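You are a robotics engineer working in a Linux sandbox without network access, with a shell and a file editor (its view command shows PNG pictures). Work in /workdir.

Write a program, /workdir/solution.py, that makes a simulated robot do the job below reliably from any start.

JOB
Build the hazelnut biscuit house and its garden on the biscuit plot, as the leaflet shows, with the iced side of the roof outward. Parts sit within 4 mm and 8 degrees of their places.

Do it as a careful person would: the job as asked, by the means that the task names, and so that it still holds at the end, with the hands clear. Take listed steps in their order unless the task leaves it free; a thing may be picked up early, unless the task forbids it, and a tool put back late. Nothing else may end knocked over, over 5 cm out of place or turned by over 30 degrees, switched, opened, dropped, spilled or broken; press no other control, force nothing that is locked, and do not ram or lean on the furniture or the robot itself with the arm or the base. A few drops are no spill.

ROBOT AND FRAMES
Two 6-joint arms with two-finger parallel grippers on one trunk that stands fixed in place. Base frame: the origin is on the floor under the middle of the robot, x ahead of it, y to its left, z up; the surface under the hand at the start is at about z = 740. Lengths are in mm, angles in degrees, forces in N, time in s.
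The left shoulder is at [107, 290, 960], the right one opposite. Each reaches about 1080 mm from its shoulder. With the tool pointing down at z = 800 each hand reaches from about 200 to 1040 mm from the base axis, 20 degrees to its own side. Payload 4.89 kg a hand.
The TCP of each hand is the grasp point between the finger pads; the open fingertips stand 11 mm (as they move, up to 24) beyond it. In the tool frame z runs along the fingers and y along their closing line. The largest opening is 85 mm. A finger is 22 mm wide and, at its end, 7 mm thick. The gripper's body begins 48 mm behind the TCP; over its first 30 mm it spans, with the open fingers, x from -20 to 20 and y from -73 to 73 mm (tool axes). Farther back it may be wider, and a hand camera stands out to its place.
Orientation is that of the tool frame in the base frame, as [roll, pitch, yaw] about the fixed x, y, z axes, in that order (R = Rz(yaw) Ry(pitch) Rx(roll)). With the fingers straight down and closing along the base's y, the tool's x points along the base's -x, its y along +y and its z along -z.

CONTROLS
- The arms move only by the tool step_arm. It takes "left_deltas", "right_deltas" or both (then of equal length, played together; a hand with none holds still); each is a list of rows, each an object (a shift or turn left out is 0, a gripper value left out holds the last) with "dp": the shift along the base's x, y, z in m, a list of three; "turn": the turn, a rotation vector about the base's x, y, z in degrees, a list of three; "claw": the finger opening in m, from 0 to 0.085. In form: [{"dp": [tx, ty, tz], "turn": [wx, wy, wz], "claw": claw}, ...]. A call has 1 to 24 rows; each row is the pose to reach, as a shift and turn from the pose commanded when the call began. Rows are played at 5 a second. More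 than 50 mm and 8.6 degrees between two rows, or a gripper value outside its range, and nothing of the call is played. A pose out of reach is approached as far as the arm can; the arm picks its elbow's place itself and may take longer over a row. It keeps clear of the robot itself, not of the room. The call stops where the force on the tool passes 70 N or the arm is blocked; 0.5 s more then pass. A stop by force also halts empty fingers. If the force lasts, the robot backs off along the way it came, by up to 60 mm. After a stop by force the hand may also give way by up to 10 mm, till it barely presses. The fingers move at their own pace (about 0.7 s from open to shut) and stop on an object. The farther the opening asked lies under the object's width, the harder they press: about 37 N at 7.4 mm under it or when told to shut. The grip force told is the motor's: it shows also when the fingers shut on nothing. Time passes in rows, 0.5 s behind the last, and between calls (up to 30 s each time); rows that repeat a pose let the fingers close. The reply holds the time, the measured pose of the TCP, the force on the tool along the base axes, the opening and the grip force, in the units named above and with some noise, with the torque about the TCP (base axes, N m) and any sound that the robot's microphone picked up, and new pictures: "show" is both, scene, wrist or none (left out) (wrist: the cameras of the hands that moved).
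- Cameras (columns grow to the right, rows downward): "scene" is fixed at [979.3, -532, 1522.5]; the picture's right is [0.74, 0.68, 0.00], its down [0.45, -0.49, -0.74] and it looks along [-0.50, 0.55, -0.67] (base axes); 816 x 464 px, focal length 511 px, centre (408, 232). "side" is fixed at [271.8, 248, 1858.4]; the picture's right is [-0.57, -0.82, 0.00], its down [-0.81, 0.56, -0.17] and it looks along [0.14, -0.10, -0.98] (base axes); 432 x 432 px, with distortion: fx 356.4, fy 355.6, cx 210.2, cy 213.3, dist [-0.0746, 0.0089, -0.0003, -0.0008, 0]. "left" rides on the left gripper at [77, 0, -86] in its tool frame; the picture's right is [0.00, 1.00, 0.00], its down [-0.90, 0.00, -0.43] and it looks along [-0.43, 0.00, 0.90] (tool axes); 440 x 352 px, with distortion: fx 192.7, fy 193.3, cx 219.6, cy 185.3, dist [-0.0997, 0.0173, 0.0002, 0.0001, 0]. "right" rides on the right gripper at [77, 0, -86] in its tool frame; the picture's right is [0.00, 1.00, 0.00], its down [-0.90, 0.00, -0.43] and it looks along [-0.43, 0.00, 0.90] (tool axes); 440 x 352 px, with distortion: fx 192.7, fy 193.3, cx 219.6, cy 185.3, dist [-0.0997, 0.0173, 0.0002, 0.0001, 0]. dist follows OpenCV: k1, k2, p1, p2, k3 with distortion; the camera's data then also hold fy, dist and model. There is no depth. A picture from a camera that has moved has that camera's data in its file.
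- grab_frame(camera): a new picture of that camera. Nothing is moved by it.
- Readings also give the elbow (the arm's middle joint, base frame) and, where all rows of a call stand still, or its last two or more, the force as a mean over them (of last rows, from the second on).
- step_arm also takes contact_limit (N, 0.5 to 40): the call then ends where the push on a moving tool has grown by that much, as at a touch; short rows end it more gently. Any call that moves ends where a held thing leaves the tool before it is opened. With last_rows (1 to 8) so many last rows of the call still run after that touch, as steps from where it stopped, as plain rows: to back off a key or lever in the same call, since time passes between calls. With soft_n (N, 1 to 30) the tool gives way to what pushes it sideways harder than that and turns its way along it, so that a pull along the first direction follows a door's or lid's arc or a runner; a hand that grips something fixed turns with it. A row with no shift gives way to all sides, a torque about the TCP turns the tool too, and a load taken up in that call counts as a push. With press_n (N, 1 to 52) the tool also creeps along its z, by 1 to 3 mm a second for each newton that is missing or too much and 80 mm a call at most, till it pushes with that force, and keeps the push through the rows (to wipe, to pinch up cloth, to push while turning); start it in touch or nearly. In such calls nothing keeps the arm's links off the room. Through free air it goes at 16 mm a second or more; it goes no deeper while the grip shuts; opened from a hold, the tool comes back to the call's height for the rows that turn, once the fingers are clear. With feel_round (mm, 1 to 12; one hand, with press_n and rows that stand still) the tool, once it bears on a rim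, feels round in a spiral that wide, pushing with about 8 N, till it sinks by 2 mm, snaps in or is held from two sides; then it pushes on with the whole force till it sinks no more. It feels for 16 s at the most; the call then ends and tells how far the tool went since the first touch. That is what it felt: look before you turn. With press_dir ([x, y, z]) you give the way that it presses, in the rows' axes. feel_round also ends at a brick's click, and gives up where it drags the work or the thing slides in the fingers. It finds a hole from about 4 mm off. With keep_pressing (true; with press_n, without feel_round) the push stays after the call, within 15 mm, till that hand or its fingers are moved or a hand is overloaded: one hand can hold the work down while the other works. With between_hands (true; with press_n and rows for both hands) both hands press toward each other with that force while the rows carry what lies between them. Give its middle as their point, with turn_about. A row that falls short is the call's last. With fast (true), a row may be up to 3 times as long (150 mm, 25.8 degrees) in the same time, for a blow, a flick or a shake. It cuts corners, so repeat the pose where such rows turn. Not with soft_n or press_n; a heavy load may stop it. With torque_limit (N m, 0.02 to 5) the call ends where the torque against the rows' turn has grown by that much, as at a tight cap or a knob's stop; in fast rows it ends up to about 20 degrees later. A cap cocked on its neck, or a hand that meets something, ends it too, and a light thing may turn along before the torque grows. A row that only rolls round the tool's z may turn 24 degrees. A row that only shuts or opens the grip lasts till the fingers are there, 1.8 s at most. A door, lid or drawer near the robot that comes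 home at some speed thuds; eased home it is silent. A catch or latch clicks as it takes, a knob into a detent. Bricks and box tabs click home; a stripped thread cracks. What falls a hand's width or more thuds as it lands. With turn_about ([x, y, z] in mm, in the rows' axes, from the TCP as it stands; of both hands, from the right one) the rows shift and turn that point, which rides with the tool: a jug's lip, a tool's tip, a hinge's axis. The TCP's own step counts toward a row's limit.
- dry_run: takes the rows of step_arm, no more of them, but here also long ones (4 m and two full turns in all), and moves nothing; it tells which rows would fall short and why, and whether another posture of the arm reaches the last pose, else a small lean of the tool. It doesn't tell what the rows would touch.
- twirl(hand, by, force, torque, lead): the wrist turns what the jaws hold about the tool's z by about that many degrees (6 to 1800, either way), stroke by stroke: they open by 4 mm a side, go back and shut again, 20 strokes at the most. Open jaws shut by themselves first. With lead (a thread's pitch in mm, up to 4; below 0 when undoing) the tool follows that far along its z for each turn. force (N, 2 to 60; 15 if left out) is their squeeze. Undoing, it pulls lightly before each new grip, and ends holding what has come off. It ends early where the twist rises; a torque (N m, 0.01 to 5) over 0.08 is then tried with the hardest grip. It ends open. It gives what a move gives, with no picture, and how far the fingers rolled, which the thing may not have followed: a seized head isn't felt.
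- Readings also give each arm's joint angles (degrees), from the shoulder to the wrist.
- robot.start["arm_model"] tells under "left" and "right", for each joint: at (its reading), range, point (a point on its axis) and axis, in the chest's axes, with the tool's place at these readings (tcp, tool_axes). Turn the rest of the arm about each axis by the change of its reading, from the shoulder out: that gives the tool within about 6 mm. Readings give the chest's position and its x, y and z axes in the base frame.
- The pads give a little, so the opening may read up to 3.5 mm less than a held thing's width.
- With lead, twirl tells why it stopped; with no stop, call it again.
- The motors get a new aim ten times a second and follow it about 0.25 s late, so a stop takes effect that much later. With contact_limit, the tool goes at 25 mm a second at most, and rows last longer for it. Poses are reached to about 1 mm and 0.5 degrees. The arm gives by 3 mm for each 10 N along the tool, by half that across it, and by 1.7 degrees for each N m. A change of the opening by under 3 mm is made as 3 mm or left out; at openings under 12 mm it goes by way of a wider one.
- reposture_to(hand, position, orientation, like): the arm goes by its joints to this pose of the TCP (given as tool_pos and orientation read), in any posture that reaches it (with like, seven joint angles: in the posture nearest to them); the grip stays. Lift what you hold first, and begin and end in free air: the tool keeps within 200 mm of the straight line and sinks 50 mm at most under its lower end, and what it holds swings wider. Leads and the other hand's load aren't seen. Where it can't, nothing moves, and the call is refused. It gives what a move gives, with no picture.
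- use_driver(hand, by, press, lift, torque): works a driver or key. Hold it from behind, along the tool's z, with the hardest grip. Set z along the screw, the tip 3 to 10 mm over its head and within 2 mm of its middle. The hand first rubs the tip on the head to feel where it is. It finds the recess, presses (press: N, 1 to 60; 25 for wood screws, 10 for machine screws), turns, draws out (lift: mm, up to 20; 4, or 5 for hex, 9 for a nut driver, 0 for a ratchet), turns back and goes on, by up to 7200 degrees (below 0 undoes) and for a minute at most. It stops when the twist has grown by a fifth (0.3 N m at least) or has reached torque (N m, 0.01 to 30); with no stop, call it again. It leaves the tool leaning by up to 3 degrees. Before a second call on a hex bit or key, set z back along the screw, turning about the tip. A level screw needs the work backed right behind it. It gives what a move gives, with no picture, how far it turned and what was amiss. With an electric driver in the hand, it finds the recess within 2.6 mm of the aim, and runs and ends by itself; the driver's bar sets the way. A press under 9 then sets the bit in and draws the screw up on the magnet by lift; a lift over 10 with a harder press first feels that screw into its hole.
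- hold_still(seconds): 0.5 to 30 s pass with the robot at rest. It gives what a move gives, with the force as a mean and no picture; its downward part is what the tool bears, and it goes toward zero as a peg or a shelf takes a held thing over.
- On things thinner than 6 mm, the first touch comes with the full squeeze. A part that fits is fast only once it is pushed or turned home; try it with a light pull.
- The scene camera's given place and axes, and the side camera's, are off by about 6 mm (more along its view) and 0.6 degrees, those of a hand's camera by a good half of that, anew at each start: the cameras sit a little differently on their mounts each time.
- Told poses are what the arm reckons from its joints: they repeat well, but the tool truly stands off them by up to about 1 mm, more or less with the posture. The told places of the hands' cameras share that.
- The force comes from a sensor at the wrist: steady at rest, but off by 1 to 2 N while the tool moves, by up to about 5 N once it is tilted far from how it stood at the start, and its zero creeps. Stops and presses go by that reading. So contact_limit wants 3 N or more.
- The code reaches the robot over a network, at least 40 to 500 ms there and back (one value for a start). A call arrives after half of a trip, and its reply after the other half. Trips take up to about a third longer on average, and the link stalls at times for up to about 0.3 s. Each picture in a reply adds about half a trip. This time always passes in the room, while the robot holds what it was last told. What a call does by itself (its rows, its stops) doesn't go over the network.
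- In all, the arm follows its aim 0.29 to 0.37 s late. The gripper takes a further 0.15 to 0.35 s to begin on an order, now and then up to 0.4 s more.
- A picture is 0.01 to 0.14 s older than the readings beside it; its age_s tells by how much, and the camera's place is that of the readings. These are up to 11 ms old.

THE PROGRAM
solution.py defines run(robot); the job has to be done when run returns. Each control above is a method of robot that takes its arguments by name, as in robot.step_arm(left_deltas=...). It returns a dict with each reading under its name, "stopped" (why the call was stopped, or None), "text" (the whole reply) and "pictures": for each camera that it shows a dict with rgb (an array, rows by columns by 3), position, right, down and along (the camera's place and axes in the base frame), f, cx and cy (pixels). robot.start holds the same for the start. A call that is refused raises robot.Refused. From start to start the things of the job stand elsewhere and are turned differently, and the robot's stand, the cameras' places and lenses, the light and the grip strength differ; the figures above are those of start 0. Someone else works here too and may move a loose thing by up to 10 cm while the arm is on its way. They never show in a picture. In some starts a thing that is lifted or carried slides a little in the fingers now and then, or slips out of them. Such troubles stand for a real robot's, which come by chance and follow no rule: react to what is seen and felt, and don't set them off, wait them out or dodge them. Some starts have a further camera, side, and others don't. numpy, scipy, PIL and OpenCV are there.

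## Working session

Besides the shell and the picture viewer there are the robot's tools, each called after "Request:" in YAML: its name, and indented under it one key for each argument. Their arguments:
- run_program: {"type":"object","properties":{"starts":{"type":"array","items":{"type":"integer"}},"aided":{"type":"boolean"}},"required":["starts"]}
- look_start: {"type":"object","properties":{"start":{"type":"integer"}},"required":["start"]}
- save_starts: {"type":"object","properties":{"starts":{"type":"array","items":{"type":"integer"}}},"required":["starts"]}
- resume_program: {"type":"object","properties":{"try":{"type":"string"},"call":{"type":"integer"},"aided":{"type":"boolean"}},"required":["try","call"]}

Start 0 reads:
clock: 0.0
left_tool_pos: [583.0, 467.6, 1090.6]
left_orientation: [-180.0, 0.0, 180.0]
left_force: [0.0, 0.0, 0.0]
left_ft_torque: [0.0, 0.0, 0.0]
left_gripper_width: 85.2
left_gripper_force: 0.1
left_joint angles: [-19.9, 2.6, 0.0, 95.0, 97.6, 90.0, -19.9]
left_elbow: [81.0, 420.0, 1385.0]
right_tool_pos: [587.0, -183.3, 990.8]
right_orientation: [179.8, 0.1, -179.7]
right_force: [0.0, 0.0, 0.0]
right_ft_torque: [0.0, 0.0, 0.0]
right_gripper_width: 85.2
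right_gripper_force: 0.0
right_joint angles: [10.7, 13.0, 0.0, 98.2, 111.3, 89.8, 10.4]
right_elbow: [153.0, -395.0, 1374.0]
chest position: [0.1, 0.0, 960.1]
chest axes: [[1.0, 0.0004, 0.0], [-0.0004, 1.0, 0.0], [0.0, 0.0, 1.0]]
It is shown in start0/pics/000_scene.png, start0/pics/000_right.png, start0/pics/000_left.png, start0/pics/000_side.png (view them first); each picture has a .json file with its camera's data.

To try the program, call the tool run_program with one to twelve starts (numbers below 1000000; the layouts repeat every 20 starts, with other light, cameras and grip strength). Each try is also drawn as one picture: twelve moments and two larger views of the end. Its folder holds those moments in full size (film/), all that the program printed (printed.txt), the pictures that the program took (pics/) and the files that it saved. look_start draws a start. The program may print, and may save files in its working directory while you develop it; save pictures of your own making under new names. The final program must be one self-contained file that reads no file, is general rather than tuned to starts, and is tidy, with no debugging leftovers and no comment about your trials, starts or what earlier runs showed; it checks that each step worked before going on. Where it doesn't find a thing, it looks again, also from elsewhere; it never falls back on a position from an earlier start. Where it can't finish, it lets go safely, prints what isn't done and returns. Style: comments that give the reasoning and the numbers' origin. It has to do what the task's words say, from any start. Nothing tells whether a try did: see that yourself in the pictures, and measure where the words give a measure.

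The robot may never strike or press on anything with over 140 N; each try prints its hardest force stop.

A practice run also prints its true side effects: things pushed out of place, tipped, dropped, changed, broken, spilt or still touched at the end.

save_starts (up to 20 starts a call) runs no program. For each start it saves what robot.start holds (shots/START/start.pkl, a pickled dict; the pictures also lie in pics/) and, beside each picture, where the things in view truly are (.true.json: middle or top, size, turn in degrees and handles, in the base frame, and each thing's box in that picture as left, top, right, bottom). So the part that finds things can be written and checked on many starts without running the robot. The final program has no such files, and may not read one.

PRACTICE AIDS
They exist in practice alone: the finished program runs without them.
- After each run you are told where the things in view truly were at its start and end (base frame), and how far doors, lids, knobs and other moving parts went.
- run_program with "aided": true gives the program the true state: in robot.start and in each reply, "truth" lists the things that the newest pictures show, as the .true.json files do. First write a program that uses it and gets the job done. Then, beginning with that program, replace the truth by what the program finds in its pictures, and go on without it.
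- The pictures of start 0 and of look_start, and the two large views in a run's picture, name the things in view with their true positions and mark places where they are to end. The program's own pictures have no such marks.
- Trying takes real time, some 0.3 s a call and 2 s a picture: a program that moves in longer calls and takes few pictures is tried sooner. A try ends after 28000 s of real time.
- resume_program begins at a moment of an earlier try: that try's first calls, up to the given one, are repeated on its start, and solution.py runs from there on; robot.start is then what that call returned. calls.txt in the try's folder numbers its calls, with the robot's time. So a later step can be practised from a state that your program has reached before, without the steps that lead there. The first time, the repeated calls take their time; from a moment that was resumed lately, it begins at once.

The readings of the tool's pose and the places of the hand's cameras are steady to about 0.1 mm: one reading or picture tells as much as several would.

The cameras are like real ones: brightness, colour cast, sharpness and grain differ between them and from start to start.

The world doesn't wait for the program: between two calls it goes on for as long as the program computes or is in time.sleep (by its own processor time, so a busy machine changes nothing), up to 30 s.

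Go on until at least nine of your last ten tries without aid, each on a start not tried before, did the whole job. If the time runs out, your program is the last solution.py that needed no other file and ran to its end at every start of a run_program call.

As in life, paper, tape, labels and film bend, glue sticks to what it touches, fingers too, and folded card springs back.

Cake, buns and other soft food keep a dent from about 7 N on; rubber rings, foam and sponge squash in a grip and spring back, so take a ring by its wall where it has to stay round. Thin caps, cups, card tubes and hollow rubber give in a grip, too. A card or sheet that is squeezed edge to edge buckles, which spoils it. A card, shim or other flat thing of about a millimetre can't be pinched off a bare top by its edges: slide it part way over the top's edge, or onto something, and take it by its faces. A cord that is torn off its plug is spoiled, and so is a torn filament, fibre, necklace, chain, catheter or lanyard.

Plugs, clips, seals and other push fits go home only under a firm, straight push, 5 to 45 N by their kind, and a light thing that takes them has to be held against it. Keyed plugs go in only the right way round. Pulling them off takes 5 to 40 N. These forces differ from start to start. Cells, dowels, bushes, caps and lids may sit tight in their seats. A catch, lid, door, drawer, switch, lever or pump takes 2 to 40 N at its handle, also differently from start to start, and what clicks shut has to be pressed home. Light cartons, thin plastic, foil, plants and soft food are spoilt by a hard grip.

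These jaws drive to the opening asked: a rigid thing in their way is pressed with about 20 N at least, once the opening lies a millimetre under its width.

```bash
cd /workdir; ls -laR . | head -50; for f in start0/pics/*.json; do echo $f; cat $f; echo; done; nproc; python3 -V
```

```text
.:
total 16
drwxr-xr-x  4 agent agent 4096 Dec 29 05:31 .
drwxr-xr-x 22 root  root  4096 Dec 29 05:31 ..
drwxr-xr-x  2 agent agent 4096 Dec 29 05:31 pics
drwxr-xr-x  3 agent agent 4096 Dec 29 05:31 start0

./pics:
total 8
drwxr-xr-x 2 agent agent 4096 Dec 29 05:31 .
drwxr-xr-x 4 agent agent 4096 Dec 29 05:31 ..

./start0:
total 12
drwxr-xr-x 3 agent agent 4096 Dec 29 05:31 .
drwxr-xr-x 4 agent agent 4096 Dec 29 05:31 ..
drwxr-xr-x 2 agent agent 4096 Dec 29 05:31 pics

./start0/pics:
total 1348
drwxr-xr-x 2 agent agent   4096 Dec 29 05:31 .
drwxr-xr-x 3 agent agent   4096 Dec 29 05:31 ..
-rw-r--r-- 1 agent agent    273 Jan  1  1970 000_left.json
-rw-r--r-- 1 agent agent 210623 Jan  1  1970 000_left.png
-rw-r--r-- 1 agent agent    271 Jan  1  1970 000_right.json
-rw-r--r-- 1 agent agent 246512 Jan  1  1970 000_right.png
-rw-r--r-- 1 agent agent    195 Jan  1  1970 000_scene.json
-rw-r--r-- 1 agent agent 584361 Jan  1  1970 000_scene.png
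-rw-r--r-- 1 agent agent    275 Jan  1  1970 000_side.json
-rw-r--r-- 1 agent agent 306769 Jan  1  1970 000_side.png
start0/pics/000_left.json
{"position": [506.8, 467.5, 1177.1], "right": [-0.0003, 1.0, -0.0011], "down": [0.9026, 0.0007, 0.4306], "along": [0.4306, -0.0009, -0.9026], "f": 192.7, "cx": 219.6, "cy": 185.3, "fy": 193.3, "dist": [-0.0997, 0.0173, 0.0002, 0.0001, 0], "model": "radial", "age_s": 0.023}
start0/pics/000_right.json
{"position": [509.1, -183.9, 1077.2], "right": [-0.005, 1.0, 0.0018], "down": [0.9017, 0.0037, 0.4323], "along": [0.4323, 0.0037, -0.9017], "f": 192.7, "cx": 219.6, "cy": 185.3, "fy": 193.3, "dist": [-0.0997, 0.0173, 0.0002, 0.0001, 0], "model": "radial", "age_s": 0.036}
start0/pics/000_scene.json
{"position": [979.3, -532.0, 1522.5], "right": [0.7357, 0.6774, 0.0], "down": [0.4529, -0.4919, -0.7435], "along": [-0.5036, 0.547, -0.6687], "f": 510.6, "cx": 408.0, "cy": 232.0, "age_s": 0.049}
start0/pics/000_side.json
{"position": [271.8, 248.0, 1858.4], "right": [-0.5738, -0.819, 0.0], "down": [-0.8065, 0.565, -0.1741], "along": [0.1426, -0.0999, -0.9847], "f": 356.4, "cx": 210.2, "cy": 213.3, "fy": 355.6, "dist": [-0.0746, 0.0089, -0.0003, -0.0008, 0], "model": "radial", "age_s": 0.071}
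2
Python 3.13.15
```

View /workdir/start0/pics/000_scene.png

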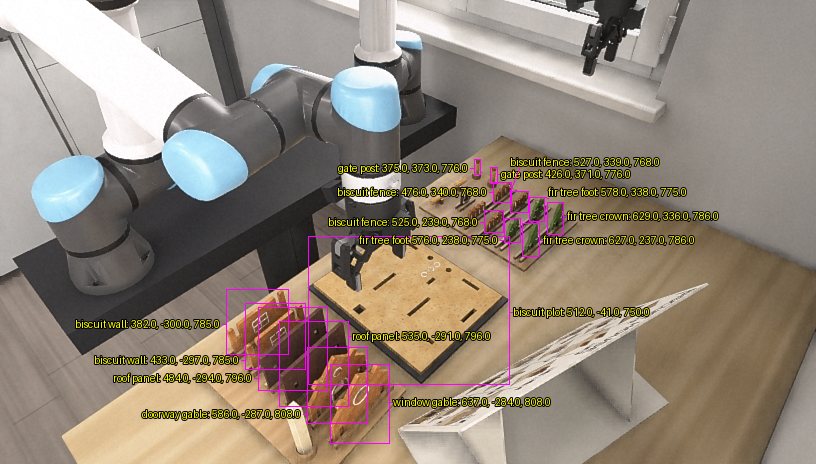

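View /workdir/start0/pics/000_right.png

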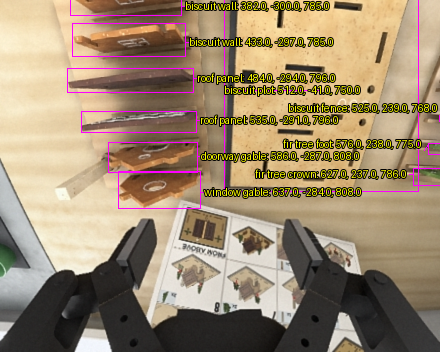

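View /workdir/start0/pics/000_left.png

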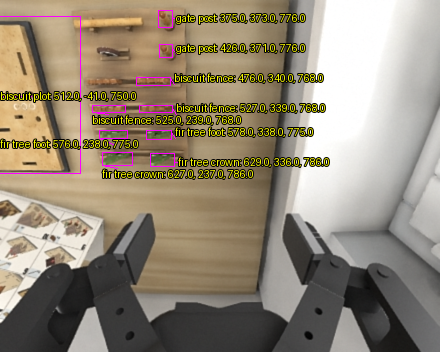

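View /workdir/start0/pics/000_side.png

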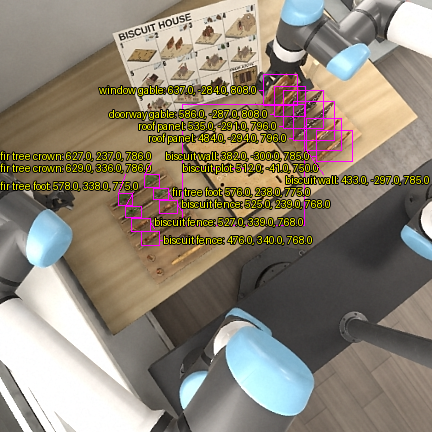

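Request:
save_starts:
  starts: [0,1,2,3,4,5,6,7,8,9,10,11,12,13,14,15,16,17,18,19]

```text
shots/0: start.pkl, pics/000_scene.true.json, pics/000_right.true.json, pics/000_left.true.json, pics/000_side.true.json
shots/1: start.pkl, pics/000_scene.true.json, pics/000_right.true.json, pics/000_left.true.json, pics/000_side.true.json
shots/2: start.pkl, pics/000_scene.true.json, pics/000_right.true.json, pics/000_left.true.json, pics/000_side.true.json
shots/3: start.pkl, pics/000_scene.true.json, pics/000_right.true.json, pics/000_left.true.json, pics/000_side.true.json
shots/4: start.pkl, pics/000_scene.true.json, pics/000_right.true.json, pics/000_left.true.json, pics/000_side.true.json
shots/5: start.pkl, pics/000_scene.true.json, pics/000_right.true.json, pics/000_left.true.json, pics/000_side.true.json
shots/6: start.pkl, pics/000_scene.true.json, pics/000_right.true.json, pics/000_left.true.json, pics/000_side.true.json
shots/7: start.pkl, pics/000_scene.true.json, pics/000_right.true.json, pics/000_left.true.json, pics/000_side.true.json
shots/8: start.pkl, pics/000_scene.true.json, pics/000_right.true.json, pics/000_left.true.json, pics/000_side.true.json
shots/9: start.pkl, pics/000_scene.true.json, pics/000_right.true.json, pics/000_left.true.json, pics/000_side.true.json
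shots/10: start.pkl, pics/000_scene.true.json, pics/000_right.true.json, pics/000_left.true.json, pics/000_side.true.json
shots/11: start.pkl, pics/000_scene.true.json, pics/000_right.true.json, pics/000_left.true.json, pics/000_side.true.json
shots/12: start.pkl, pics/000_scene.true.json, pics/000_right.true.json, pics/000_left.true.json, pics/000_side.true.json
shots/13: start.pkl, pics/000_scene.true.json, pics/000_right.true.json, pics/000_left.true.json, pics/000_side.true.json
shots/14: start.pkl, pics/000_scene.true.json, pics/000_right.true.json, pics/000_left.true.json, pics/000_side.true.json
shots/15: start.pkl, pics/000_scene.true.json, pics/000_right.true.json, pics/000_left.true.json, pics/000_side.true.json
shots/16: start.pkl, pics/000_scene.true.json, pics/000_right.true.json, pics/000_left.true.json, pics/000_side.true.json
shots/17: start.pkl, pics/000_scene.true.json, pics/000_right.true.json, pics/000_left.true.json, pics/000_side.true.json
shots/18: start.pkl, pics/000_scene.true.json, pics/000_right.true.json, pics/000_left.true.json, pics/000_side.true.json
shots/19: start.pkl, pics/000_scene.true.json, pics/000_right.true.json, pics/000_left.true.json, pics/000_side.true.json
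```

```bash
cd /workdir; ls shots/0/pics; cat shots/0/pics/000_scene.true.json; echo; python3 -c "
import pickle
d=pickle.load(open('shots/0/start.pkl','rb'))
for k,v in d.items():
    if k!='pictures': print(k,v)
for k,v in d['pictures'].items(): print(k, {a:(b if a!='rgb' else b.shape) for a,b in v.items()})
"; pip list 2>/dev/null
```

```text
000_left.json
000_left.png
000_left.true.json
000_right.json
000_right.png
000_right.true.json
000_scene.json
000_scene.png
000_scene.true.json
000_side.json
000_side.png
000_side.true.json
{"time_s": 0.0, "things": [{"name": "biscuit plot", "centre": [512.0, -41.0, 750.0], "size": [320.0, 260.0, 20.0], "yaw": 179.0, "tilt": 0, "foot_top_z": [740.0, 760.0], "box": [308, 236, 509, 384]}, {"name": "biscuit wall", "centre": [382.0, -300.0, 785.0], "size": [124.0, 7.0, 74.0], "yaw": -86.0, "tilt": 0, "foot_top_z": [748.0, 822.0], "box": [226, 289, 288, 354]}, {"name": "window gable", "centre": [637.0, -284.0, 808.0], "size": [128.0, 7.0, 120.0], "yaw": -86.0, "tilt": 0, "foot_top_z": [748.0, 868.0], "box": [330, 364, 389, 443]}, {"name": "roof panel", "centre": [535.0, -291.0, 796.0], "size": [97.0, 136.0, 7.0], "yaw": 70.0, "tilt": 90, "foot_top_z": [748.0, 845.0], "box": [279, 321, 348, 406]}, {"name": "fir tree foot", "centre": [578.0, 338.0, 775.0], "size": [52.0, 7.0, 55.0], "yaw": -91.0, "tilt": 0, "foot_top_z": [748.0, 803.0], "box": [529, 197, 544, 221]}, {"name": "fir tree crown", "centre": [629.0, 336.0, 786.0], "size": [52.0, 7.0, 76.0], "yaw": -91.0, "tilt": 0, "foot_top_z": [748.0, 824.0], "box": [547, 202, 563, 234]}, {"name": "gate post", "centre": [426.0, 371.0, 776.0], "size": [12.0, 12.0, 56.0], "yaw": -91.0, "tilt": 0, "foot_top_z": [748.0, 804.0], "box": [490, 167, 497, 183]}, {"name": "biscuit wall", "centre":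 [433.0, -297.0, 785.0], "size": [124.0, 7.0, 74.0], "yaw": -86.0, "tilt": 0, "foot_top_z": [748.0, 822.0], "box": [245, 303, 305, 369]}, {"name": "doorway gable", "centre": [586.0, -287.0, 808.0], "size": [128.0, 7.0, 120.0], "yaw": -86.0, "tilt": 0, "foot_top_z": [748.0, 868.0], "box": [307, 347, 367, 423]}, {"name": "roof panel", "centre": [484.0, -294.0, 796.0], "size": [97.0, 136.0, 7.0], "yaw": 70.0, "tilt": 90, "foot_top_z": [748.0, 845.0], "box": [258, 307, 327, 390]}, {"name": "fir tree foot", "centre": [576.0, 238.0, 775.0], "size": [52.0, 7.0, 55.0], "yaw": -91.0, "tilt": 0, "foot_top_z": [748.0, 803.0], "box": [504, 218, 520, 242]}, {"name": "fir tree crown", "centre": [627.0, 237.0, 786.0], "size": [52.0, 7.0, 76.0], "yaw": -91.0, "tilt": 0, "foot_top_z": [748.0, 824.0], "box": [522, 223, 539, 256]}, {"name": "gate post", "centre": [375.0, 373.0, 776.0], "size": [12.0, 12.0, 56.0], "yaw": -91.0, "tilt": 0, "foot_top_z": [748.0, 804.0], "box": [474, 159, 480, 174]}, {"name": "biscuit fence", "centre": [527.0, 339.0, 768.0], "size": [60.0, 7.0, 41.0], "yaw": -91.0, "tilt": 0, "foot_top_z": [748.0, 789.0], "box": [510, 191, 528, 212]}, {"name": "biscuit fence", "centre": [525.0, 239.0, 768.0], "size": [60.0, 7.0, 41.0], "yaw": -91.0, "tilt": 0, "foot_top_z": [748.0, 789.0], "box": [484, 210, 503, 232]}, {"name": "biscuit fence", "centre": [476.0, 340.0, 768.0], "size": [60.0, 7.0, 41.0], "yaw": -91.0, "tilt": 0, "foot_top_z": [748.0, 789.0], "box": [493, 182, 511, 202]}]}
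stopped None
text clock: 0.0
left_tool_pos: [583.0, 467.6, 1090.6]
left_orientation: [-180.0, 0.0, 180.0]
left_force: [0.0, 0.0, 0.0]
left_ft_torque: [0.0, 0.0, 0.0]
left_gripper_width: 85.2
left_gripper_force: 0.1
left_joint angles: [-19.9, 2.6, 0.0, 95.0, 97.6, 90.0, -19.9]
left_elbow: [81.0, 420.0, 1385.0]
right_tool_pos: [587.0, -183.3, 990.8]
right_orientation: [179.8, 0.1, -179.7]
right_force: [0.0, 0.0, 0.0]
right_ft_torque: [0.0, 0.0, 0.0]
right_gripper_width: 85.2
right_gripper_force: 0.0
right_joint angles: [10.7, 13.0, 0.0, 98.2, 111.3, 89.8, 10.4]
right_elbow: [153.0, -395.0, 1374.0]
chest position: [0.1, 0.0, 960.1]
chest axes: [[1.0, 0.0004, 0.0], [-0.0004, 1.0, 0.0], [0.0, 0.0, 1.0]]
clock 0.0
left_tool_pos [583.0, 467.6, 1090.6]
left_orientation [-180.0, 0.0, 180.0]
left_force [0.0, 0.0, 0.0]
left_ft_torque [0.0, 0.0, 0.0]
left_gripper_width 85.2
left_gripper_force 0.1
left_joint angles [-19.9, 2.6, 0.0, 95.0, 97.6, 90.0, -19.9]
left_elbow [81.0, 420.0, 1385.0]
right_tool_pos [587.0, -183.3, 990.8]
right_orientation [179.8, 0.1, -179.7]
right_force [0.0, 0.0, 0.0]
right_ft_torque [0.0, 0.0, 0.0]
right_gripper_width 85.2
right_gripper_force 0.0
right_joint angles [10.7, 13.0, 0.0, 98.2, 111.3, 89.8, 10.4]
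right_elbow [153.0, -395.0, 1374.0]
chest position [0.1, 0.0, 960.1]
chest axes [[1.0, 0.0004, 0.0], [-0.0004, 1.0, 0.0], [0.0, 0.0, 1.0]]
arm_model {'left': {'at': [-19.93, 2.64, 0.0, 94.96, 97.58, 90.01, -19.93], 'range': [[-170.0, 170.0], [-95.0, 112.0], [0.0, 0.0], [2.0, 164.0], [-66.0, 273.0], [-170.0, 170.0], [-175.0, 175.0]], 'point': [[60.0, 420.0, 0.0], [107.0, 290.3, 0.0], [107.0, 290.3, 0.0], [80.8, 420.1, 424.5], [446.1, 552.5, 372.7], [489.4, 433.1, 372.7], [583.3, 467.2, 272.7]], 'axis': [[0.0, 0.0, -1.0], [-0.3409, 0.9401, 0.0], [0.0, 0.0, 0.0], [-0.3409, 0.9401, 0.0], [0.3409, -0.9401, 0.0], [0.9401, 0.3409, -0.0003], [0.0004, -0.0001, 1.0]], 'slides': [False, False, False, False, False, False, False], 'tcp': [583.3, 467.2, 130.6], 'tool_axes': [[-1.0, 0.0, 0.0004], [0.0, 1.0, 0.0001], [-0.0004, 0.0001, -1.0]]}, 'right': {'at': [10.69, 12.98, 0.0, 98.18, 111.28, 89.85, 10.43], 'range': [[-170.0, 170.0], [-95.0, 112.0], [0.0, 0.0], [2.0, 164.0], [-66.0, 273.0], [-170.0, 170.0], [-175.0, 175.0]], 'point': [[60.0, -420.0, 0.0], [34.4, -284.4, 0.0], [34.4, -284.4, 0.0], [152.5, -395.4, 414.1], [511.7, -327.6, 272.7], [488.2, -202.8, 272.7], [586.6, -184.0, 172.9]], 'axis': [[0.0, 0.0, 1.0], [-0.1854, 0.9827, 0.0], [0.0, 0.0, 0.0], [-0.1854, 0.9827, 0.0], [0.1854, -0.9827, 0.0], [-0.9827, -0.1854, -0.0021], [0.0016, 0.003, -1.0]], 'slides': [False, False, False, False, False, False, False], 'tcp': [586.8, -183.6, 30.8], 'tool_axes': [[-1.0, -0.0045, -0.0016], [-0.0045, 1.0, 0.003], [0.0016, 0.003, -1.0]]}}
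scene {'position': array([ 979.3, -532. , 1522.5]), 'right': array([0.7357, 0.6774, 0.    ]), 'down': array([ 0.4529, -0.4919, -0.7435]), 'along': array([-0.5036,  0.547 , -0.6687]), 'f': 510.6, 'cx': 408.0, 'cy': 232.0, 'age_s': 0.049, 'rgb': (464, 816, 3)}
right {'position': array([ 509.1, -183.9, 1077.2]), 'right': array([-0.005 ,  1.    ,  0.0018]), 'down': array([0.9017, 0.0037, 0.4323]), 'along': array([ 0.4323,  0.0037, -0.9017]), 'f': 192.7, 'cx': 219.6, 'cy': 185.3, 'fy': 193.3, 'dist': array([-0.0997,  0.0173,  0.0002,  0.0001,  0.    ]), 'model': 'radial', 'age_s': 0.036, 'rgb': (352, 440, 3)}
left {'position': array([ 506.8,  467.5, 1177.1]), 'right': array([-3.0e-04,  1.0e+00, -1.1e-03]), 'down': array([9.026e-01, 7.000e-04, 4.306e-01]), 'along': array([ 4.306e-01, -9.000e-04, -9.026e-01]), 'f': 192.7, 'cx': 219.6, 'cy': 185.3, 'fy': 193.3, 'dist': array([-0.0997,  0.0173,  0.0002,  0.0001,  0.    ]), 'model': 'radial', 'age_s': 0.023, 'rgb': (352, 440, 3)}
side {'position': array([ 271.8,  248. , 1858.4]), 'right': array([-0.5738, -0.819 ,  0.    ]), 'down': array([-0.8065,  0.565 , -0.1741]), 'along': array([ 0.1426, -0.0999, -0.9847]), 'f': 356.4, 'cx': 210.2, 'cy': 213.3, 'fy': 355.6, 'dist': array([-0.0746,  0.0089, -0.0003, -0.0008,  0.    ]), 'model': 'radial', 'age_s': 0.071, 'rgb': (432, 432, 3)}
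```

```bash
cd /workdir; mkdir -p dev v; cat > dev/lay.py <<'E'
import pickle, json, glob, numpy as np, cv2
for s in range(20):
    d=pickle.load(open(f'shots/{s}/start.pkl','rb'))
    th={}
    for f in glob.glob(f'shots/{s}/pics/*.true.json'):
        for t in json.load(open(f))['things']:
            th[(t['name'],tuple(t['centre']))]=t
    print('---',s, d['left_tool_pos'],d['right_tool_pos'],d['left_orientation'],d['right_orientation'],d['chest position'],list(d['pictures']), np.round(d['pictures']['scene']['position']))
    for k in sorted(th):
        t=th[k]
        print('   ',t['name'],[int(x) for x in t['centre']],[int(x) for x in t['size']],int(t['yaw']),t['tilt'],end=';')
    print()
E
python3 dev/lay.py | cut -c1-1300 | head -20
python3 - <<'E'
import pickle, numpy as np, cv2
ims=[]
for s in range(20):
    d=pickle.load(open(f'/workdir/shots/{s}/start.pkl','rb'))
    im=d['pictures']['scene']['rgb'][:,:,::-1].copy()
    im=cv2.resize(im,(612,348))
    cv2.putText(im,str(s),(5,25),0,0.9,(0,0,255),2)
    ims.append(im)
cv2.imwrite('/workdir/v/m1.png',np.vstack([np.hstack(ims[i*3:i*3+3]) for i in range(3)]))
ims.append(ims[0]*0)
cv2.imwrite('/workdir/v/m2.png',np.vstack([np.hstack(ims[i*3:i*3+3]) for i in range(3,7)]))
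E
```

```text
--- 0 [583.0, 467.6, 1090.6] [587.0, -183.3, 990.8] [-180.0, 0.0, 180.0] [179.8, 0.1, -179.7] [0.1, 0.0, 960.1] ['scene', 'right', 'left', 'side'] [ 979. -532. 1522.]
    biscuit fence [476, 340, 768] [60, 7, 41] -91 0;    biscuit fence [525, 239, 768] [60, 7, 41] -91 0;    biscuit fence [527, 339, 768] [60, 7, 41] -91 0;    biscuit plot [512, -41, 750] [320, 260, 20] 179 0;    biscuit wall [382, -300, 785] [124, 7, 74] -86 0;    biscuit wall [433, -297, 785] [124, 7, 74] -86 0;    doorway gable [586, -287, 808] [128, 7, 120] -86 0;    fir tree crown [627, 237, 786] [52, 7, 76] -91 0;    fir tree crown [629, 336, 786] [52, 7, 76] -91 0;    fir tree foot [576, 238, 775] [52, 7, 55] -91 0;    fir tree foot [578, 338, 775] [52, 7, 55] -91 0;    gate post [375, 373, 776] [12, 12, 56] -91 0;    gate post [426, 371, 776] [12, 12, 56] -91 0;    roof panel [484, -294, 796] [97, 136, 7] 70 90;    roof panel [535, -291, 796] [97, 136, 7] 70 90;    window gable [637, -284, 808] [128, 7, 120] -86 0;
--- 1 [460.8, 523.6, 987.4] [559.9, 6.8, 1073.1] [-179.9, 0.0, -179.9] [-180.0, 0.1, 180.0] [0.1, 0.1, 959.9] ['scene', 'right', 'left', 'side'] [ 396. -654. 1465.]
    biscuit fence [423, 435, 768] [60, 7, 41] -90 0;    biscuit fence [474, 335, 768] [60, 7, 41] -90 0;    biscuit fence [474, 435, 768] [60, 7, 41] -90 0;    biscuit plot [471, 86, 750] [320, 260, 20] -96 0;    biscuit wall [328, -214, 785] [124, 7, 74] -96 0;    biscuit wall [379, -219, 785] [124, 7, 74] -96 0;    doorway gable [531, -235, 808] [128, 7, 120] -96 0;    fir tree crown [576, 335, 786] [52, 7, 76] -90 0;    fir tree crown [576, 435, 786] [52, 7, 76] -90 0;    fir tree foot [525, 335, 775] [52, 7, 55] -90 0;    fir tree foot [525, 435, 775] [52, 7, 55] -90 0;    gate post [321, 465, 776] [12, 12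, 56] -90 0;    gate post [372, 465, 776] [12, 12, 56] -90 0;    roof panel [430, -225, 796] [97, 136, 7] 61 90;    roof panel [480, -230, 796] [97, 136, 7] 61 90;    window gable [582, -240, 808] [128, 7, 120] -96 0;
--- 2 [561.3, 296.1, 1079.6] [531.4, -178.4, 1024.3] [-180.0, 0.0, -180.0] [-180.0, 0.0, 180.0] [-0.1, 0.2, 960.0] ['scene', 'right', 'left', 'side'] [  141. -1129.  1553.]
    biscuit fence [573, 285, 768] [60, 7, 41] -90 0;    biscuit fence [624, 185, 768] [60, 7, 41] -90 0;    biscuit fence [624, 285, 768] [60, 7, 41] -90 0;    biscuit plot [635, -74, 750] [320, 260, 20] 90 0;    biscuit wall [469, -351, 785] [124, 7, 74] -89 0;    biscuit wall [520, -350, 785] [124, 7, 74] -89 0;    doorway gable [673, -348, 808] [128, 7, 120] -89 0;    fir tree crown [726, 185, 786] [52, 7, 76] -90 0;    fir tree crown [726, 285, 786] [52, 7, 76] -90 0;    fir tree foot [675, 185, 775] [52, 7, 55] -90 0;    fir tree foot [675, 285, 775] [52, 7, 55] -90 0;    gate post [471, 315, 776] [12, 12, 56] -90 0;    gate post [522, 315, 776] [12, 12, 56] -90 0;    roof panel [571, -349, 796] [97, 136, 7] 68 90;    roof panel [622, -349, 796] [97, 136, 7] 68 90;    window gable [724, -347, 808] [128, 7, 120] -89 0;
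--- 3 [510.7, 231.3, 1090.1] [546.0, -125.8, 1004.2] [180.0, 0.0, 180.0] [180.0, 0.0, 180.0] [-0.1, -0.2, 960.0] ['scene', 'right', 'left', 'side'] [1024. -238. 1676.]
    biscuit fence [473, 285, 768] [60, 7, 41] -90 0;    biscuit fence [524, 185, 768] [60, 7, 41] -90 0;    biscuit fence [524, 285, 768] [60, 7, 41] -90 0;    biscuit plot [515, -68, 750] [320, 260, 20] -97 0;    biscuit wall [370, -409, 785] [124, 7, 74] -82 0;    biscuit wall [420, -402, 785] [124, 7, 74] -82 0;    doorway gable [572, -382, 808] [128, 7, 120] -82 0;    fir tree crown [626, 185, 786] [52, 7, 76] -90 0;    fir tree crown [626, 285, 786] [52, 7, 76] -90 0;    fir tree foot [575, 185, 775] [52, 7, 55] -90 0;    fir tree foot [575, 285, 775] [52, 7, 55] -90 0;    gate post [371, 315, 776] [12, 12, 56] -90 0;    gate post [422, 315, 776] [12, 12, 56] -90 0;    roof panel [471, -395, 796] [97, 136, 7] 74 90;    roof panel [521, -389, 796] [97, 136, 7] 74 90;    window gable [623, -375, 808] [128, 7, 120] -82 0;
--- 4 [616.9, 346.5, 1033.0] [645.2, -271.1, 983.2] [180.0, 0.0, -180.0] [180.0, 0.0, 180.0] [-0.1, -0.1, 960.0] ['scene', 'right', 'left', 'side'] [ 928. -446. 1689.]
    biscuit fence [478, 289, 768] [60, 7, 41] -92 0;    biscuit fence [526, 188, 768] [60, 7, 41] -92 0;    biscuit fence [529, 288, 768] [60, 7, 41] -92 0;    biscuit plot [536, -92, 750] [320, 260, 20] -175 0;    biscuit wall [380, -381, 785] [124, 7, 74] -81 0;    biscuit wall [431, -373, 785] [124, 7, 74] -81 0;    doorway gable [582, -350, 808] [128, 7, 120] -81 0;    fir tree crown [628, 184, 786] [52, 7, 76] -92 0;    fir tree crown [631, 284, 786] [52, 7, 76] -92 0;    fir tree foot [577, 186, 775] [52, 7, 55] -92 0;    fir tree foot [580, 286, 775] [52, 7, 55] -92 0;    gate post [378, 323, 776] [12, 12, 56] -92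 0;    gate post [429, 321, 776] [12, 12, 56] -92 0;    roof panel [481, -365, 796] [97, 136, 7] 76 90;    roof panel [532, -358, 796] [97, 136, 7] 76 90;    window gable [632, -342, 808] [128, 7, 120] -81 0;
--- 5 [552.0, 275.5, 1019.1] [591.5, -163.3, 1050.3] [-180.0, 0.0, 180.0] [179.9, 0.0, 180.0] [-0.0, -0.0, 960.0] ['scene', 'right', 'left', 'side'] [ 258. -762. 1491.]
    biscuit fence [623, 285, 768] [60, 7, 41] -90 0;    biscuit fence [674, 185, 768] [60, 7, 41] -90 0;    biscuit fence [674, 285, 768] [60, 7, 41] -90 0;    biscuit plot [687, -68, 750] [320, 260, 20] -96 0;    biscuit wall [520, -381, 785] [124, 7, 74] -86 0;    biscuit wall [571, -378, 785] [124, 7, 74] -86 0;    doorway gable [723, -368, 808] [128, 7, 120] -86 0;    fir tree crown [776, 185, 786] [52, 7, 76] -90 0;    fir tree crown [776, 285, 786] [52, 7, 76] -90 0;    fir tree foot [725, 185, 775] [52, 7, 55] -90 0;    fir tree foot [725, 285, 775] [52, 7, 55] -90 0;    gate post [521, 315, 776] [12, 12, 56] -90 0;    gate post [572, 315, 776] [12, 12, 56] -90 0;    roof panel [622, -374, 796] [97, 136, 7] 71 90;    roof panel [672, -371, 796] [97, 136, 7] 71 90;    window gable [774, -365, 808] [128, 7, 120] -86 0;
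--- 6 [531.3, 391.7, 1087.5] [558.6, -48.1, 1082.3] [-180.0, 0.0, 180.0] [-180.0, 0.1, -180.0] [0.0, -0.1, 960.0] ['scene', 'right', 'left', 'side'] [ 260. -662. 1535.]
    biscuit fence [481, 394, 768] [60, 7, 41] -94 0;    biscuit fence [525, 291, 768] [60, 7, 41] -94 0;    biscuit fence [532, 391, 768] [60, 7, 41] -94 0;    biscuit plot [497, 46, 750] [320, 260, 20] -11 0;    biscuit wall [371, -248, 785] [124, 7, 74] -86 0;    biscuit wall [422, -245, 785] [124, 7, 74] -86 0;    doorway gable [574, -234, 808] [128, 7, 120] -86 0;    fir tree crown [626, 283, 786] [52, 7, 76] -94 0;    fir tree crown [634, 383, 786] [52, 7, 76] -94 0;    fir tree foot [575, 287, 775] [52, 7, 55] -94 0;    fir tree foot [583, 387, 775] [52, 7, 55] -94 0;    gate post [382, 432, 776] [12, 12, 56] -94 0;    gate post [432, 428, 776] [12, 12, 56] -94 0;    roof panel [473, -241, 796] [97, 136, 7] 71 90;    roof panel [524, -238, 796] [97, 136, 7] 71 90;    window gable [625, -231, 808] [128, 7, 120] -86 0;
--- 7 [515.5, 303.4, 1012.0] [560.1, -241.9, 1008.3] [-179.9, 0.0, -180.0] [-180.0, 0.0, -180.0] [0.0, -0.1, 960.1] ['scene', 'right', 'left', 'side'] [  68.  385. 1634.]
    biscuit fence [473, 285, 768] [60, 7, 41] -90 0;    biscuit fence [524, 185, 768] [60, 7, 41] -90 0;    biscuit fence [524, 285, 768] [60, 7, 41] -90 0;    biscuit plot [518, -85, 750] [320, 260, 20] -15 0;    biscuit wall [380, -462, 785] [124, 7, 74] -72 0;    biscuit wall [428, -446, 785] [124, 7, 74] -72 0;    doorway gable [574, -399, 808] [128, 7, 120] -72 0;    fir tree crown [626, 185, 786] [52, 7, 76] -90 0;    fir tree crown [626, 285, 786] [52, 7, 76] -90 0;    fir tree foot [575, 185, 775] [52, 7, 55] -90 0;    fir tree foot [575, 285, 775] [52, 7, 55] -90 0;    gate post [371, 315, 776] [12, 12, 56] -90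 0;    gate post [422, 315, 776] [12, 12, 56] -90 0;    roof panel [477, -430, 796] [97, 136, 7] 85 90;    roof panel [525, -415, 796] [97, 136, 7] 85 90;    window gable [622, -383, 808] [128, 7, 120] -72 0;
--- 8 [640.3, 465.8, 1017.4] [548.4, -117.0, 1049.8] [180.0, 0.0, 180.0] [-180.0, 0.0, 180.0] [0.0, -0.2, 959.8] ['scene', 'right', 'left', 'side'] [ 828. -610. 1637.]
    biscuit fence [583, 396, 768] [60, 7, 41] -94 0;    biscuit fence [627, 292, 768] [60, 7, 41] -94 0;    biscuit fence [634, 392, 768] [60, 7, 41] -94 0;    biscuit plot [590, 32, 750] [320, 260, 20] -85 0;    biscuit wall [479, -290, 785] [124, 7, 74] -86 0;    biscuit wall [530, -286, 785] [124, 7, 74] -86 0;    doorway gable [682, -275, 808] [128, 7, 120] -86 0;    fir tree crown [728, 285, 786] [52, 7, 76] -94 0;    fir tree crown [736, 384, 786] [52, 7, 76] -94 0;    fir tree foot [678, 289, 775] [52, 7, 55] -94 0;    fir tree foot [685, 388, 775] [52, 7, 55] -94 0;    gate post [484, 434, 776] [12, 12, 56] -94 0;    gate post [535, 430, 776] [12, 12, 56] -94 0;    roof panel [581, -283, 796] [97, 136, 7] 71 90;    roof panel [631, -279, 796] [97, 136, 7] 71 90;    window gable [733, -271, 808] [128, 7, 120] -86 0;
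--- 9 [517.7, 214.7, 1080.2] [546.0, -127.1, 1031.9] [-180.0, 0.0, 179.9] [-180.0, 0.0, -180.0] [-0.1, 0.1, 960.1] ['scene', 'right', 'left', 'side'] [ 318. -848. 1442.]
    biscuit fence [472, 285, 768] [60, 7, 41] -90 0;    biscuit fence [523, 185, 768] [60, 7, 41] -90 0;    biscuit fence [523, 285, 768] [60, 7, 41] -90 0;    biscuit plot [498, -70, 750] [320, 260, 20] -90 0;    biscuit wall [369, -391, 785] [124, 7, 74] -89 0;    biscuit wall [420, -389, 785] [124, 7, 74] -89 0;    doorway gable [573, -386, 808] [128, 7, 120] -89 0;    fir tree crown [625, 185, 786] [52, 7, 76] -90 0;    fir tree crown [625, 285, 786] [52, 7, 76] -90 0;    fir tree foot [574, 185, 775] [52, 7, 55] -90 0;    fir tree foot [574, 285, 775] [52, 7, 55] -90 0;    gate post [370, 315, 776] [12, 12, 56] -90 0;    gate post [421, 315, 776] [12, 12, 56] -90 0;    roof panel [471, -388, 796] [97, 136, 7] 68 90;    roof panel [522, -387, 796] [97, 136, 7] 68 90;    window gable [624, -385, 808] [128, 7, 120] -89 0;
```

View /workdir/v/m1.png

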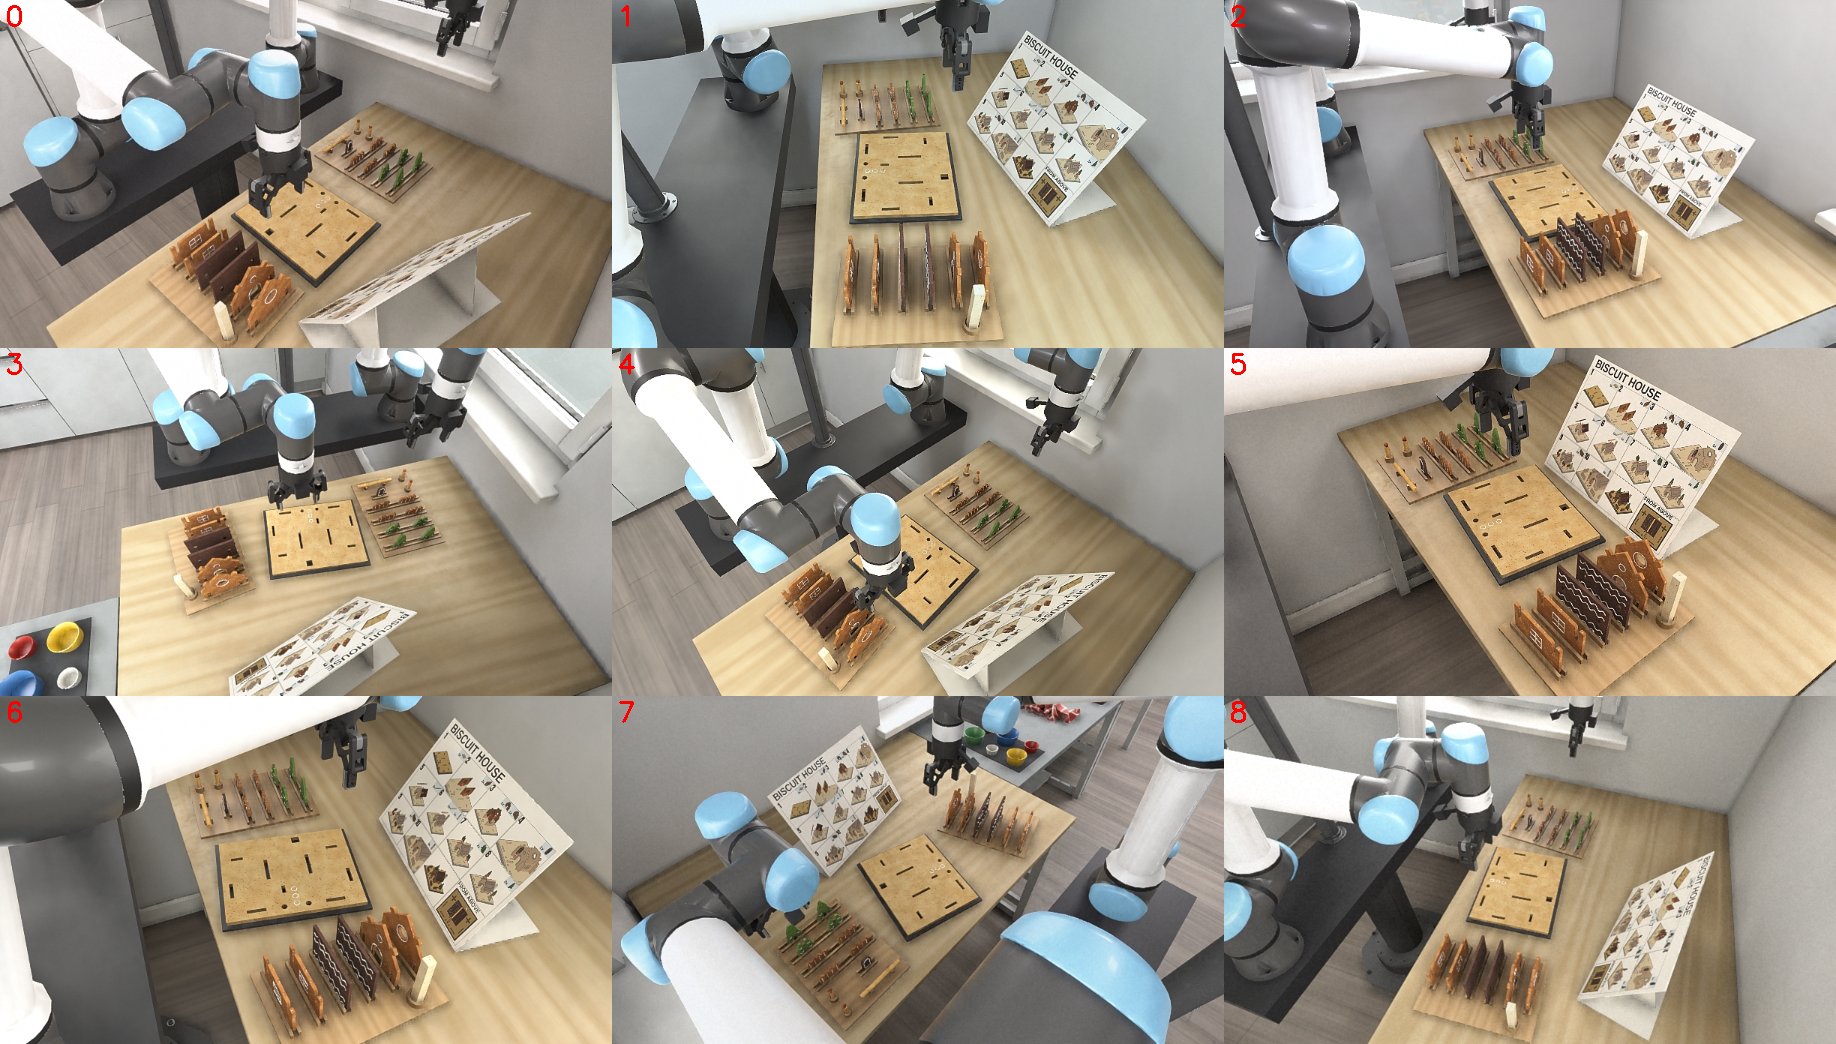

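```bash
cd /workdir; python3 dev/lay.py | tail -20 | sed 's/\[[0-9]*, [0-9]*, [0-9]*\] \(-\?[0-9]* [0-9]*;\)/\1/g' | cut -c1-900; cat shots/*/pics/*.true.json | grep -o '"name": "[^"]*"' | sort | uniq -c
```

```text
--- 10 [551.7, 364.6, 1043.0] [556.6, -62.2, 1054.4] [-179.9, 0.1, -179.9] [-180.0, 0.0, -179.9] [-0.2, -0.0, 960.1] ['scene', 'right', 'left', 'side'] [ 909. -458. 1680.]
    biscuit fence [473, 335, 768] -90 0;    biscuit fence [524, 235, 768] -90 0;    biscuit fence [524, 335, 768] -90 0;    biscuit plot [481, -22, 750] -91 0;    biscuit wall [371, -328, 785] -87 0;    biscuit wall [422, -326, 785] -87 0;    doorway gable [575, -319, 808] -87 0;    fir tree crown [626, 235, 786] -90 0;    fir tree crown [626, 335, 786] -90 0;    fir tree foot [575, 235, 775] -90 0;    fir tree foot [575, 335, 775] -90 0;    gate post [371, 365, 776] -90 0;    gate post [422, 365, 776] -90 0;    roof panel [473, -323, 796] 70 90;    roof panel [524, -321, 796] 70 90;    window gable [626, -316, 808] -87 0;
--- 11 [636.8, 317.3, 1024.0] [545.9, -127.2, 1038.7] [180.0, 0.1, -179.8] [-180.0, 0.0, -180.0] [-0.0, 0.0, 960.1] ['scene', 'right', 'left', 'side'] [1152. -733. 1772.]
    biscuit fence [523, 335, 768] -90 0;    biscuit fence [574, 235, 768] -90 0;    biscuit fence [574, 335, 768] -90 0;    biscuit plot [611, -32, 750] -92 0;    biscuit wall [420, -333, 785] -86 0;    biscuit wall [470, -330, 785] -86 0;    doorway gable [623, -318, 808] -86 0;    fir tree crown [676, 235, 786] -90 0;    fir tree crown [676, 335, 786] -90 0;    fir tree foot [625, 235, 775] -90 0;    fir tree foot [625, 335, 775] -90 0;    gate post [421, 365, 776] -90 0;    gate post [472, 365, 776] -90 0;    roof panel [521, -326, 796] 71 90;    roof panel [572, -322, 796] 71 90;    window gable [674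, -314, 808] -86 0;
--- 12 [676.1, 414.9, 986.6] [643.3, -151.8, 1043.6] [-180.0, 0.0, 179.9] [-180.0, 0.0, 180.0] [-0.2, 0.1, 959.9] ['scene', 'right', 'left', 'side'] [1092. -439. 1726.]
    biscuit fence [623, 285, 768] -90 0;    biscuit fence [674, 185, 768] -90 0;    biscuit fence [674, 285, 768] -90 0;    biscuit plot [667, -44, 750] 177 0;    biscuit wall [518, -385, 785] -87 0;    biscuit wall [569, -382, 785] -87 0;    doorway gable [721, -373, 808] -87 0;    fir tree crown [776, 185, 786] -90 0;    fir tree crown [776, 285, 786] -90 0;    fir tree foot [725, 185, 775] -90 0;    fir tree foot [725, 285, 775] -90 0;    gate post [521, 315, 776] -90 0;    gate post [572, 315, 776] -90 0;    roof panel [619, -379, 796] 70 90;    roof panel [670, -376, 796] 70 90;    window gable [772, -370, 808] -87 0;
--- 13 [573.4, 263.8, 1068.3] [671.2, -248.4, 1042.2] [-180.0, 0.0, 180.0] [-180.0, -0.1, 179.9] [-0.1, -0.1, 959.8] ['scene', 'right', 'left', 'side'] [ 966.  389. 1626.]
    biscuit fence [571, 280, 768] -88 0;    biscuit fence [622, 282, 768] -88 0;    biscuit fence [626, 182, 768] -88 0;    biscuit plot [613, -87, 750] -89 0;    biscuit wall [471, -348, 785] -90 0;    biscuit wall [522, -348, 785] -90 0;    doorway gable [675, -348, 808] -90 0;    fir tree crown [724, 285, 786] -88 0;    fir tree crown [728, 185, 786] -88 0;    fir tree foot [673, 283, 775] -88 0;    fir tree foot [677, 183, 775] -88 0;    gate post [468, 306, 776] -88 0;    gate post [519, 308, 776] -88 0;    roof panel [573, -348, 796] 67 90;    roof panel [624, -348, 796] 67 90;    window gable [726, -348, 808] -90 0;
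--- 14 [565.9, 431.4, 987.5] [560.9, 2.9, 1035.0] [-180.0, 0.0, -180.0] [-180.0, 0.0, 180.0] [0.0, -0.0, 960.1] ['scene', 'right', 'left', 'side'] [1031. -175. 1664.]
    biscuit fence [523, 429, 768] -89 0;    biscuit fence [574, 430, 768] -89 0;    biscuit fence [576, 330, 768] -89 0;    biscuit plot [548, 77, 750] -93 0;    biscuit wall [430, -212, 785] -89 0;    biscuit wall [481, -211, 785] -89 0;    doorway gable [634, -209, 808] -89 0;    fir tree crown [676, 431, 786] -89 0;    fir tree crown [678, 331, 786] -89 0;    fir tree foot [625, 431, 775] -89 0;    fir tree foot [627, 331, 775] -89 0;    gate post [421, 458, 776] -89 0;    gate post [472, 459, 776] -89 0;    roof panel [532, -210, 796] 68 90;    roof panel [583, -210, 796] 68 90;    window gable [685, -208, 808] -89 0;
--- 15 [551.9, 345.9, 1003.5] [585.9, -188.1, 1057.7] [179.9, 0.0, 179.9] [180.0, 0.0, -180.0] [-0.1, -0.0, 959.9] ['scene', 'right', 'left', 'side'] [ 122.  394. 1722.]
    biscuit fence [473, 285, 768] -90 0;    biscuit fence [524, 185, 768] -90 0;    biscuit fence [524, 285, 768] -90 0;    biscuit plot [487, -57, 750] -93 0;    biscuit wall [385, -404, 785] -75 0;    biscuit wall [434, -391, 785] -75 0;    doorway gable [582, -353, 808] -75 0;    fir tree crown [626, 185, 786] -90 0;    fir tree crown [626, 285, 786] -90 0;    fir tree foot [575, 185, 775] -90 0;    fir tree foot [575, 285, 775] -90 0;    gate post [371, 315, 776] -90 0;    gate post [422, 315, 776] -90 0;    roof panel [484, -378, 796] 81 90;    roof panel [533, -366, 796] 81 90;    window gable [632, -340, 808] -75 0;
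--- 16 [593.9, 463.2, 1076.9] [560.1, -30.7, 1067.3] [180.0, 0.0, -180.0] [180.0, 0.1, -179.9] [-0.1, -0.2, 960.2] ['scene', 'right', 'left', 'side'] [ 355. -694. 1469.]
    biscuit fence [523, 385, 768] -90 0;    biscuit fence [574, 386, 768] -90 0;    biscuit fence [575, 286, 768] -90 0;    biscuit plot [613, 38, 750] -86 0;    biscuit wall [421, -248, 785] -90 0;    biscuit wall [472, -248, 785] -90 0;    doorway gable [625, -248, 808] -90 0;    fir tree crown [676, 386, 786] -90 0;    fir tree crown [677, 286, 786] -90 0;    fir tree foot [625, 386, 775] -90 0;    fir tree foot [626, 286, 775] -90 0;    gate post [421, 415, 776] -90 0;    gate post [472, 415, 776] -90 0;    roof panel [523, -248, 796] 67 90;    roof panel [574, -248, 796] 67 90;    window gable [676, -248, 808] -90 0;
--- 17 [561.3, 555.6, 1083.9] [560.6, 3.0, 1020.3] [-180.0, 0.0, -180.0] [-180.0, 0.1, 180.0] [0.0, 0.1, 959.9] ['scene', 'right', 'left', 'side'] [ 956. -432. 1542.]
    biscuit fence [573, 435, 768] -90 0;    biscuit fence [624, 335, 768] -90 0;    biscuit fence [624, 435, 768] -90 0;    biscuit plot [589, 93, 750] -89 0;    biscuit wall [474, -192, 785] -92 0;    biscuit wall [525, -193, 785] -92 0;    doorway gable [677, -197, 808] -92 0;    fir tree crown [726, 335, 786] -90 0;    fir tree crown [726, 435, 786] -90 0;    fir tree foot [675, 335, 775] -90 0;    fir tree foot [675, 435, 775] -90 0;    gate post [471, 465, 776] -90 0;    gate post [522, 465, 776] -90 0;    roof panel [575, -195, 796] 65 90;    roof panel [626, -196, 796] 65 90;    window gable [728, -199, 808] -92 0;
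--- 18 [487.0, 353.6, 1052.1] [559.2, -36.4, 1085.1] [180.0, 0.0, 180.0] [179.9, 0.0, -180.0] [-0.1, -0.1, 960.0] ['scene', 'right', 'left', 'side'] [  26. -666. 1402.]
    biscuit fence [523, 385, 768] -90 0;    biscuit fence [574, 285, 768] -90 0;    biscuit fence [574, 385, 768] -90 0;    biscuit plot [489, 23, 750] 88 0;    biscuit wall [432, -260, 785] -91 0;    biscuit wall [483, -260, 785] -91 0;    doorway gable [636, -262, 808] -91 0;    fir tree crown [676, 285, 786] -90 0;    fir tree crown [676, 385, 786] -90 0;    fir tree foot [625, 285, 775] -90 0;    fir tree foot [625, 385, 775] -90 0;    gate post [421, 415, 776] -90 0;    gate post [472, 415, 776] -90 0;    roof panel [534, -261, 796] 66 90;    roof panel [585, -261, 796] 66 90;    window gable [687, -262, 808] -91 0;
--- 19 [698.1, 382.9, 990.1] [663.2, -172.5, 982.2] [180.0, 0.0, -179.9] [-180.0, 0.0, -179.9] [0.0, 0.1, 960.0] ['scene', 'right', 'left', 'side'] [1035. -450. 1549.]
    biscuit fence [523, 335, 768] -90 0;    biscuit fence [574, 235, 768] -90 0;    biscuit fence [574, 335, 768] -90 0;    biscuit plot [601, -24, 750] -89 0;    biscuit wall [434, -372, 785] -73 0;    biscuit wall [482, -357, 785] -73 0;    doorway gable [629, -313, 808] -73 0;    fir tree crown [676, 235, 786] -90 0;    fir tree crown [676, 335, 786] -90 0;    fir tree foot [625, 235, 775] -90 0;    fir tree foot [625, 335, 775] -90 0;    gate post [421, 365, 776] -90 0;    gate post [472, 365, 776] -90 0;    roof panel [531, -342, 796] 84 90;    roof panel [580, -328, 796] 84 90;    window gable [678, -298, 808] -73 0;
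    240 "name": "biscuit fence"
     80 "name": "biscuit plot"
    160 "name": "biscuit wall"
     80 "name": "doorway gable"
    160 "name": "fir tree crown"
    160 "name": "fir tree foot"
    160 "name": "gate post"
    160 "name": "roof panel"
     80 "name": "window gable"
```

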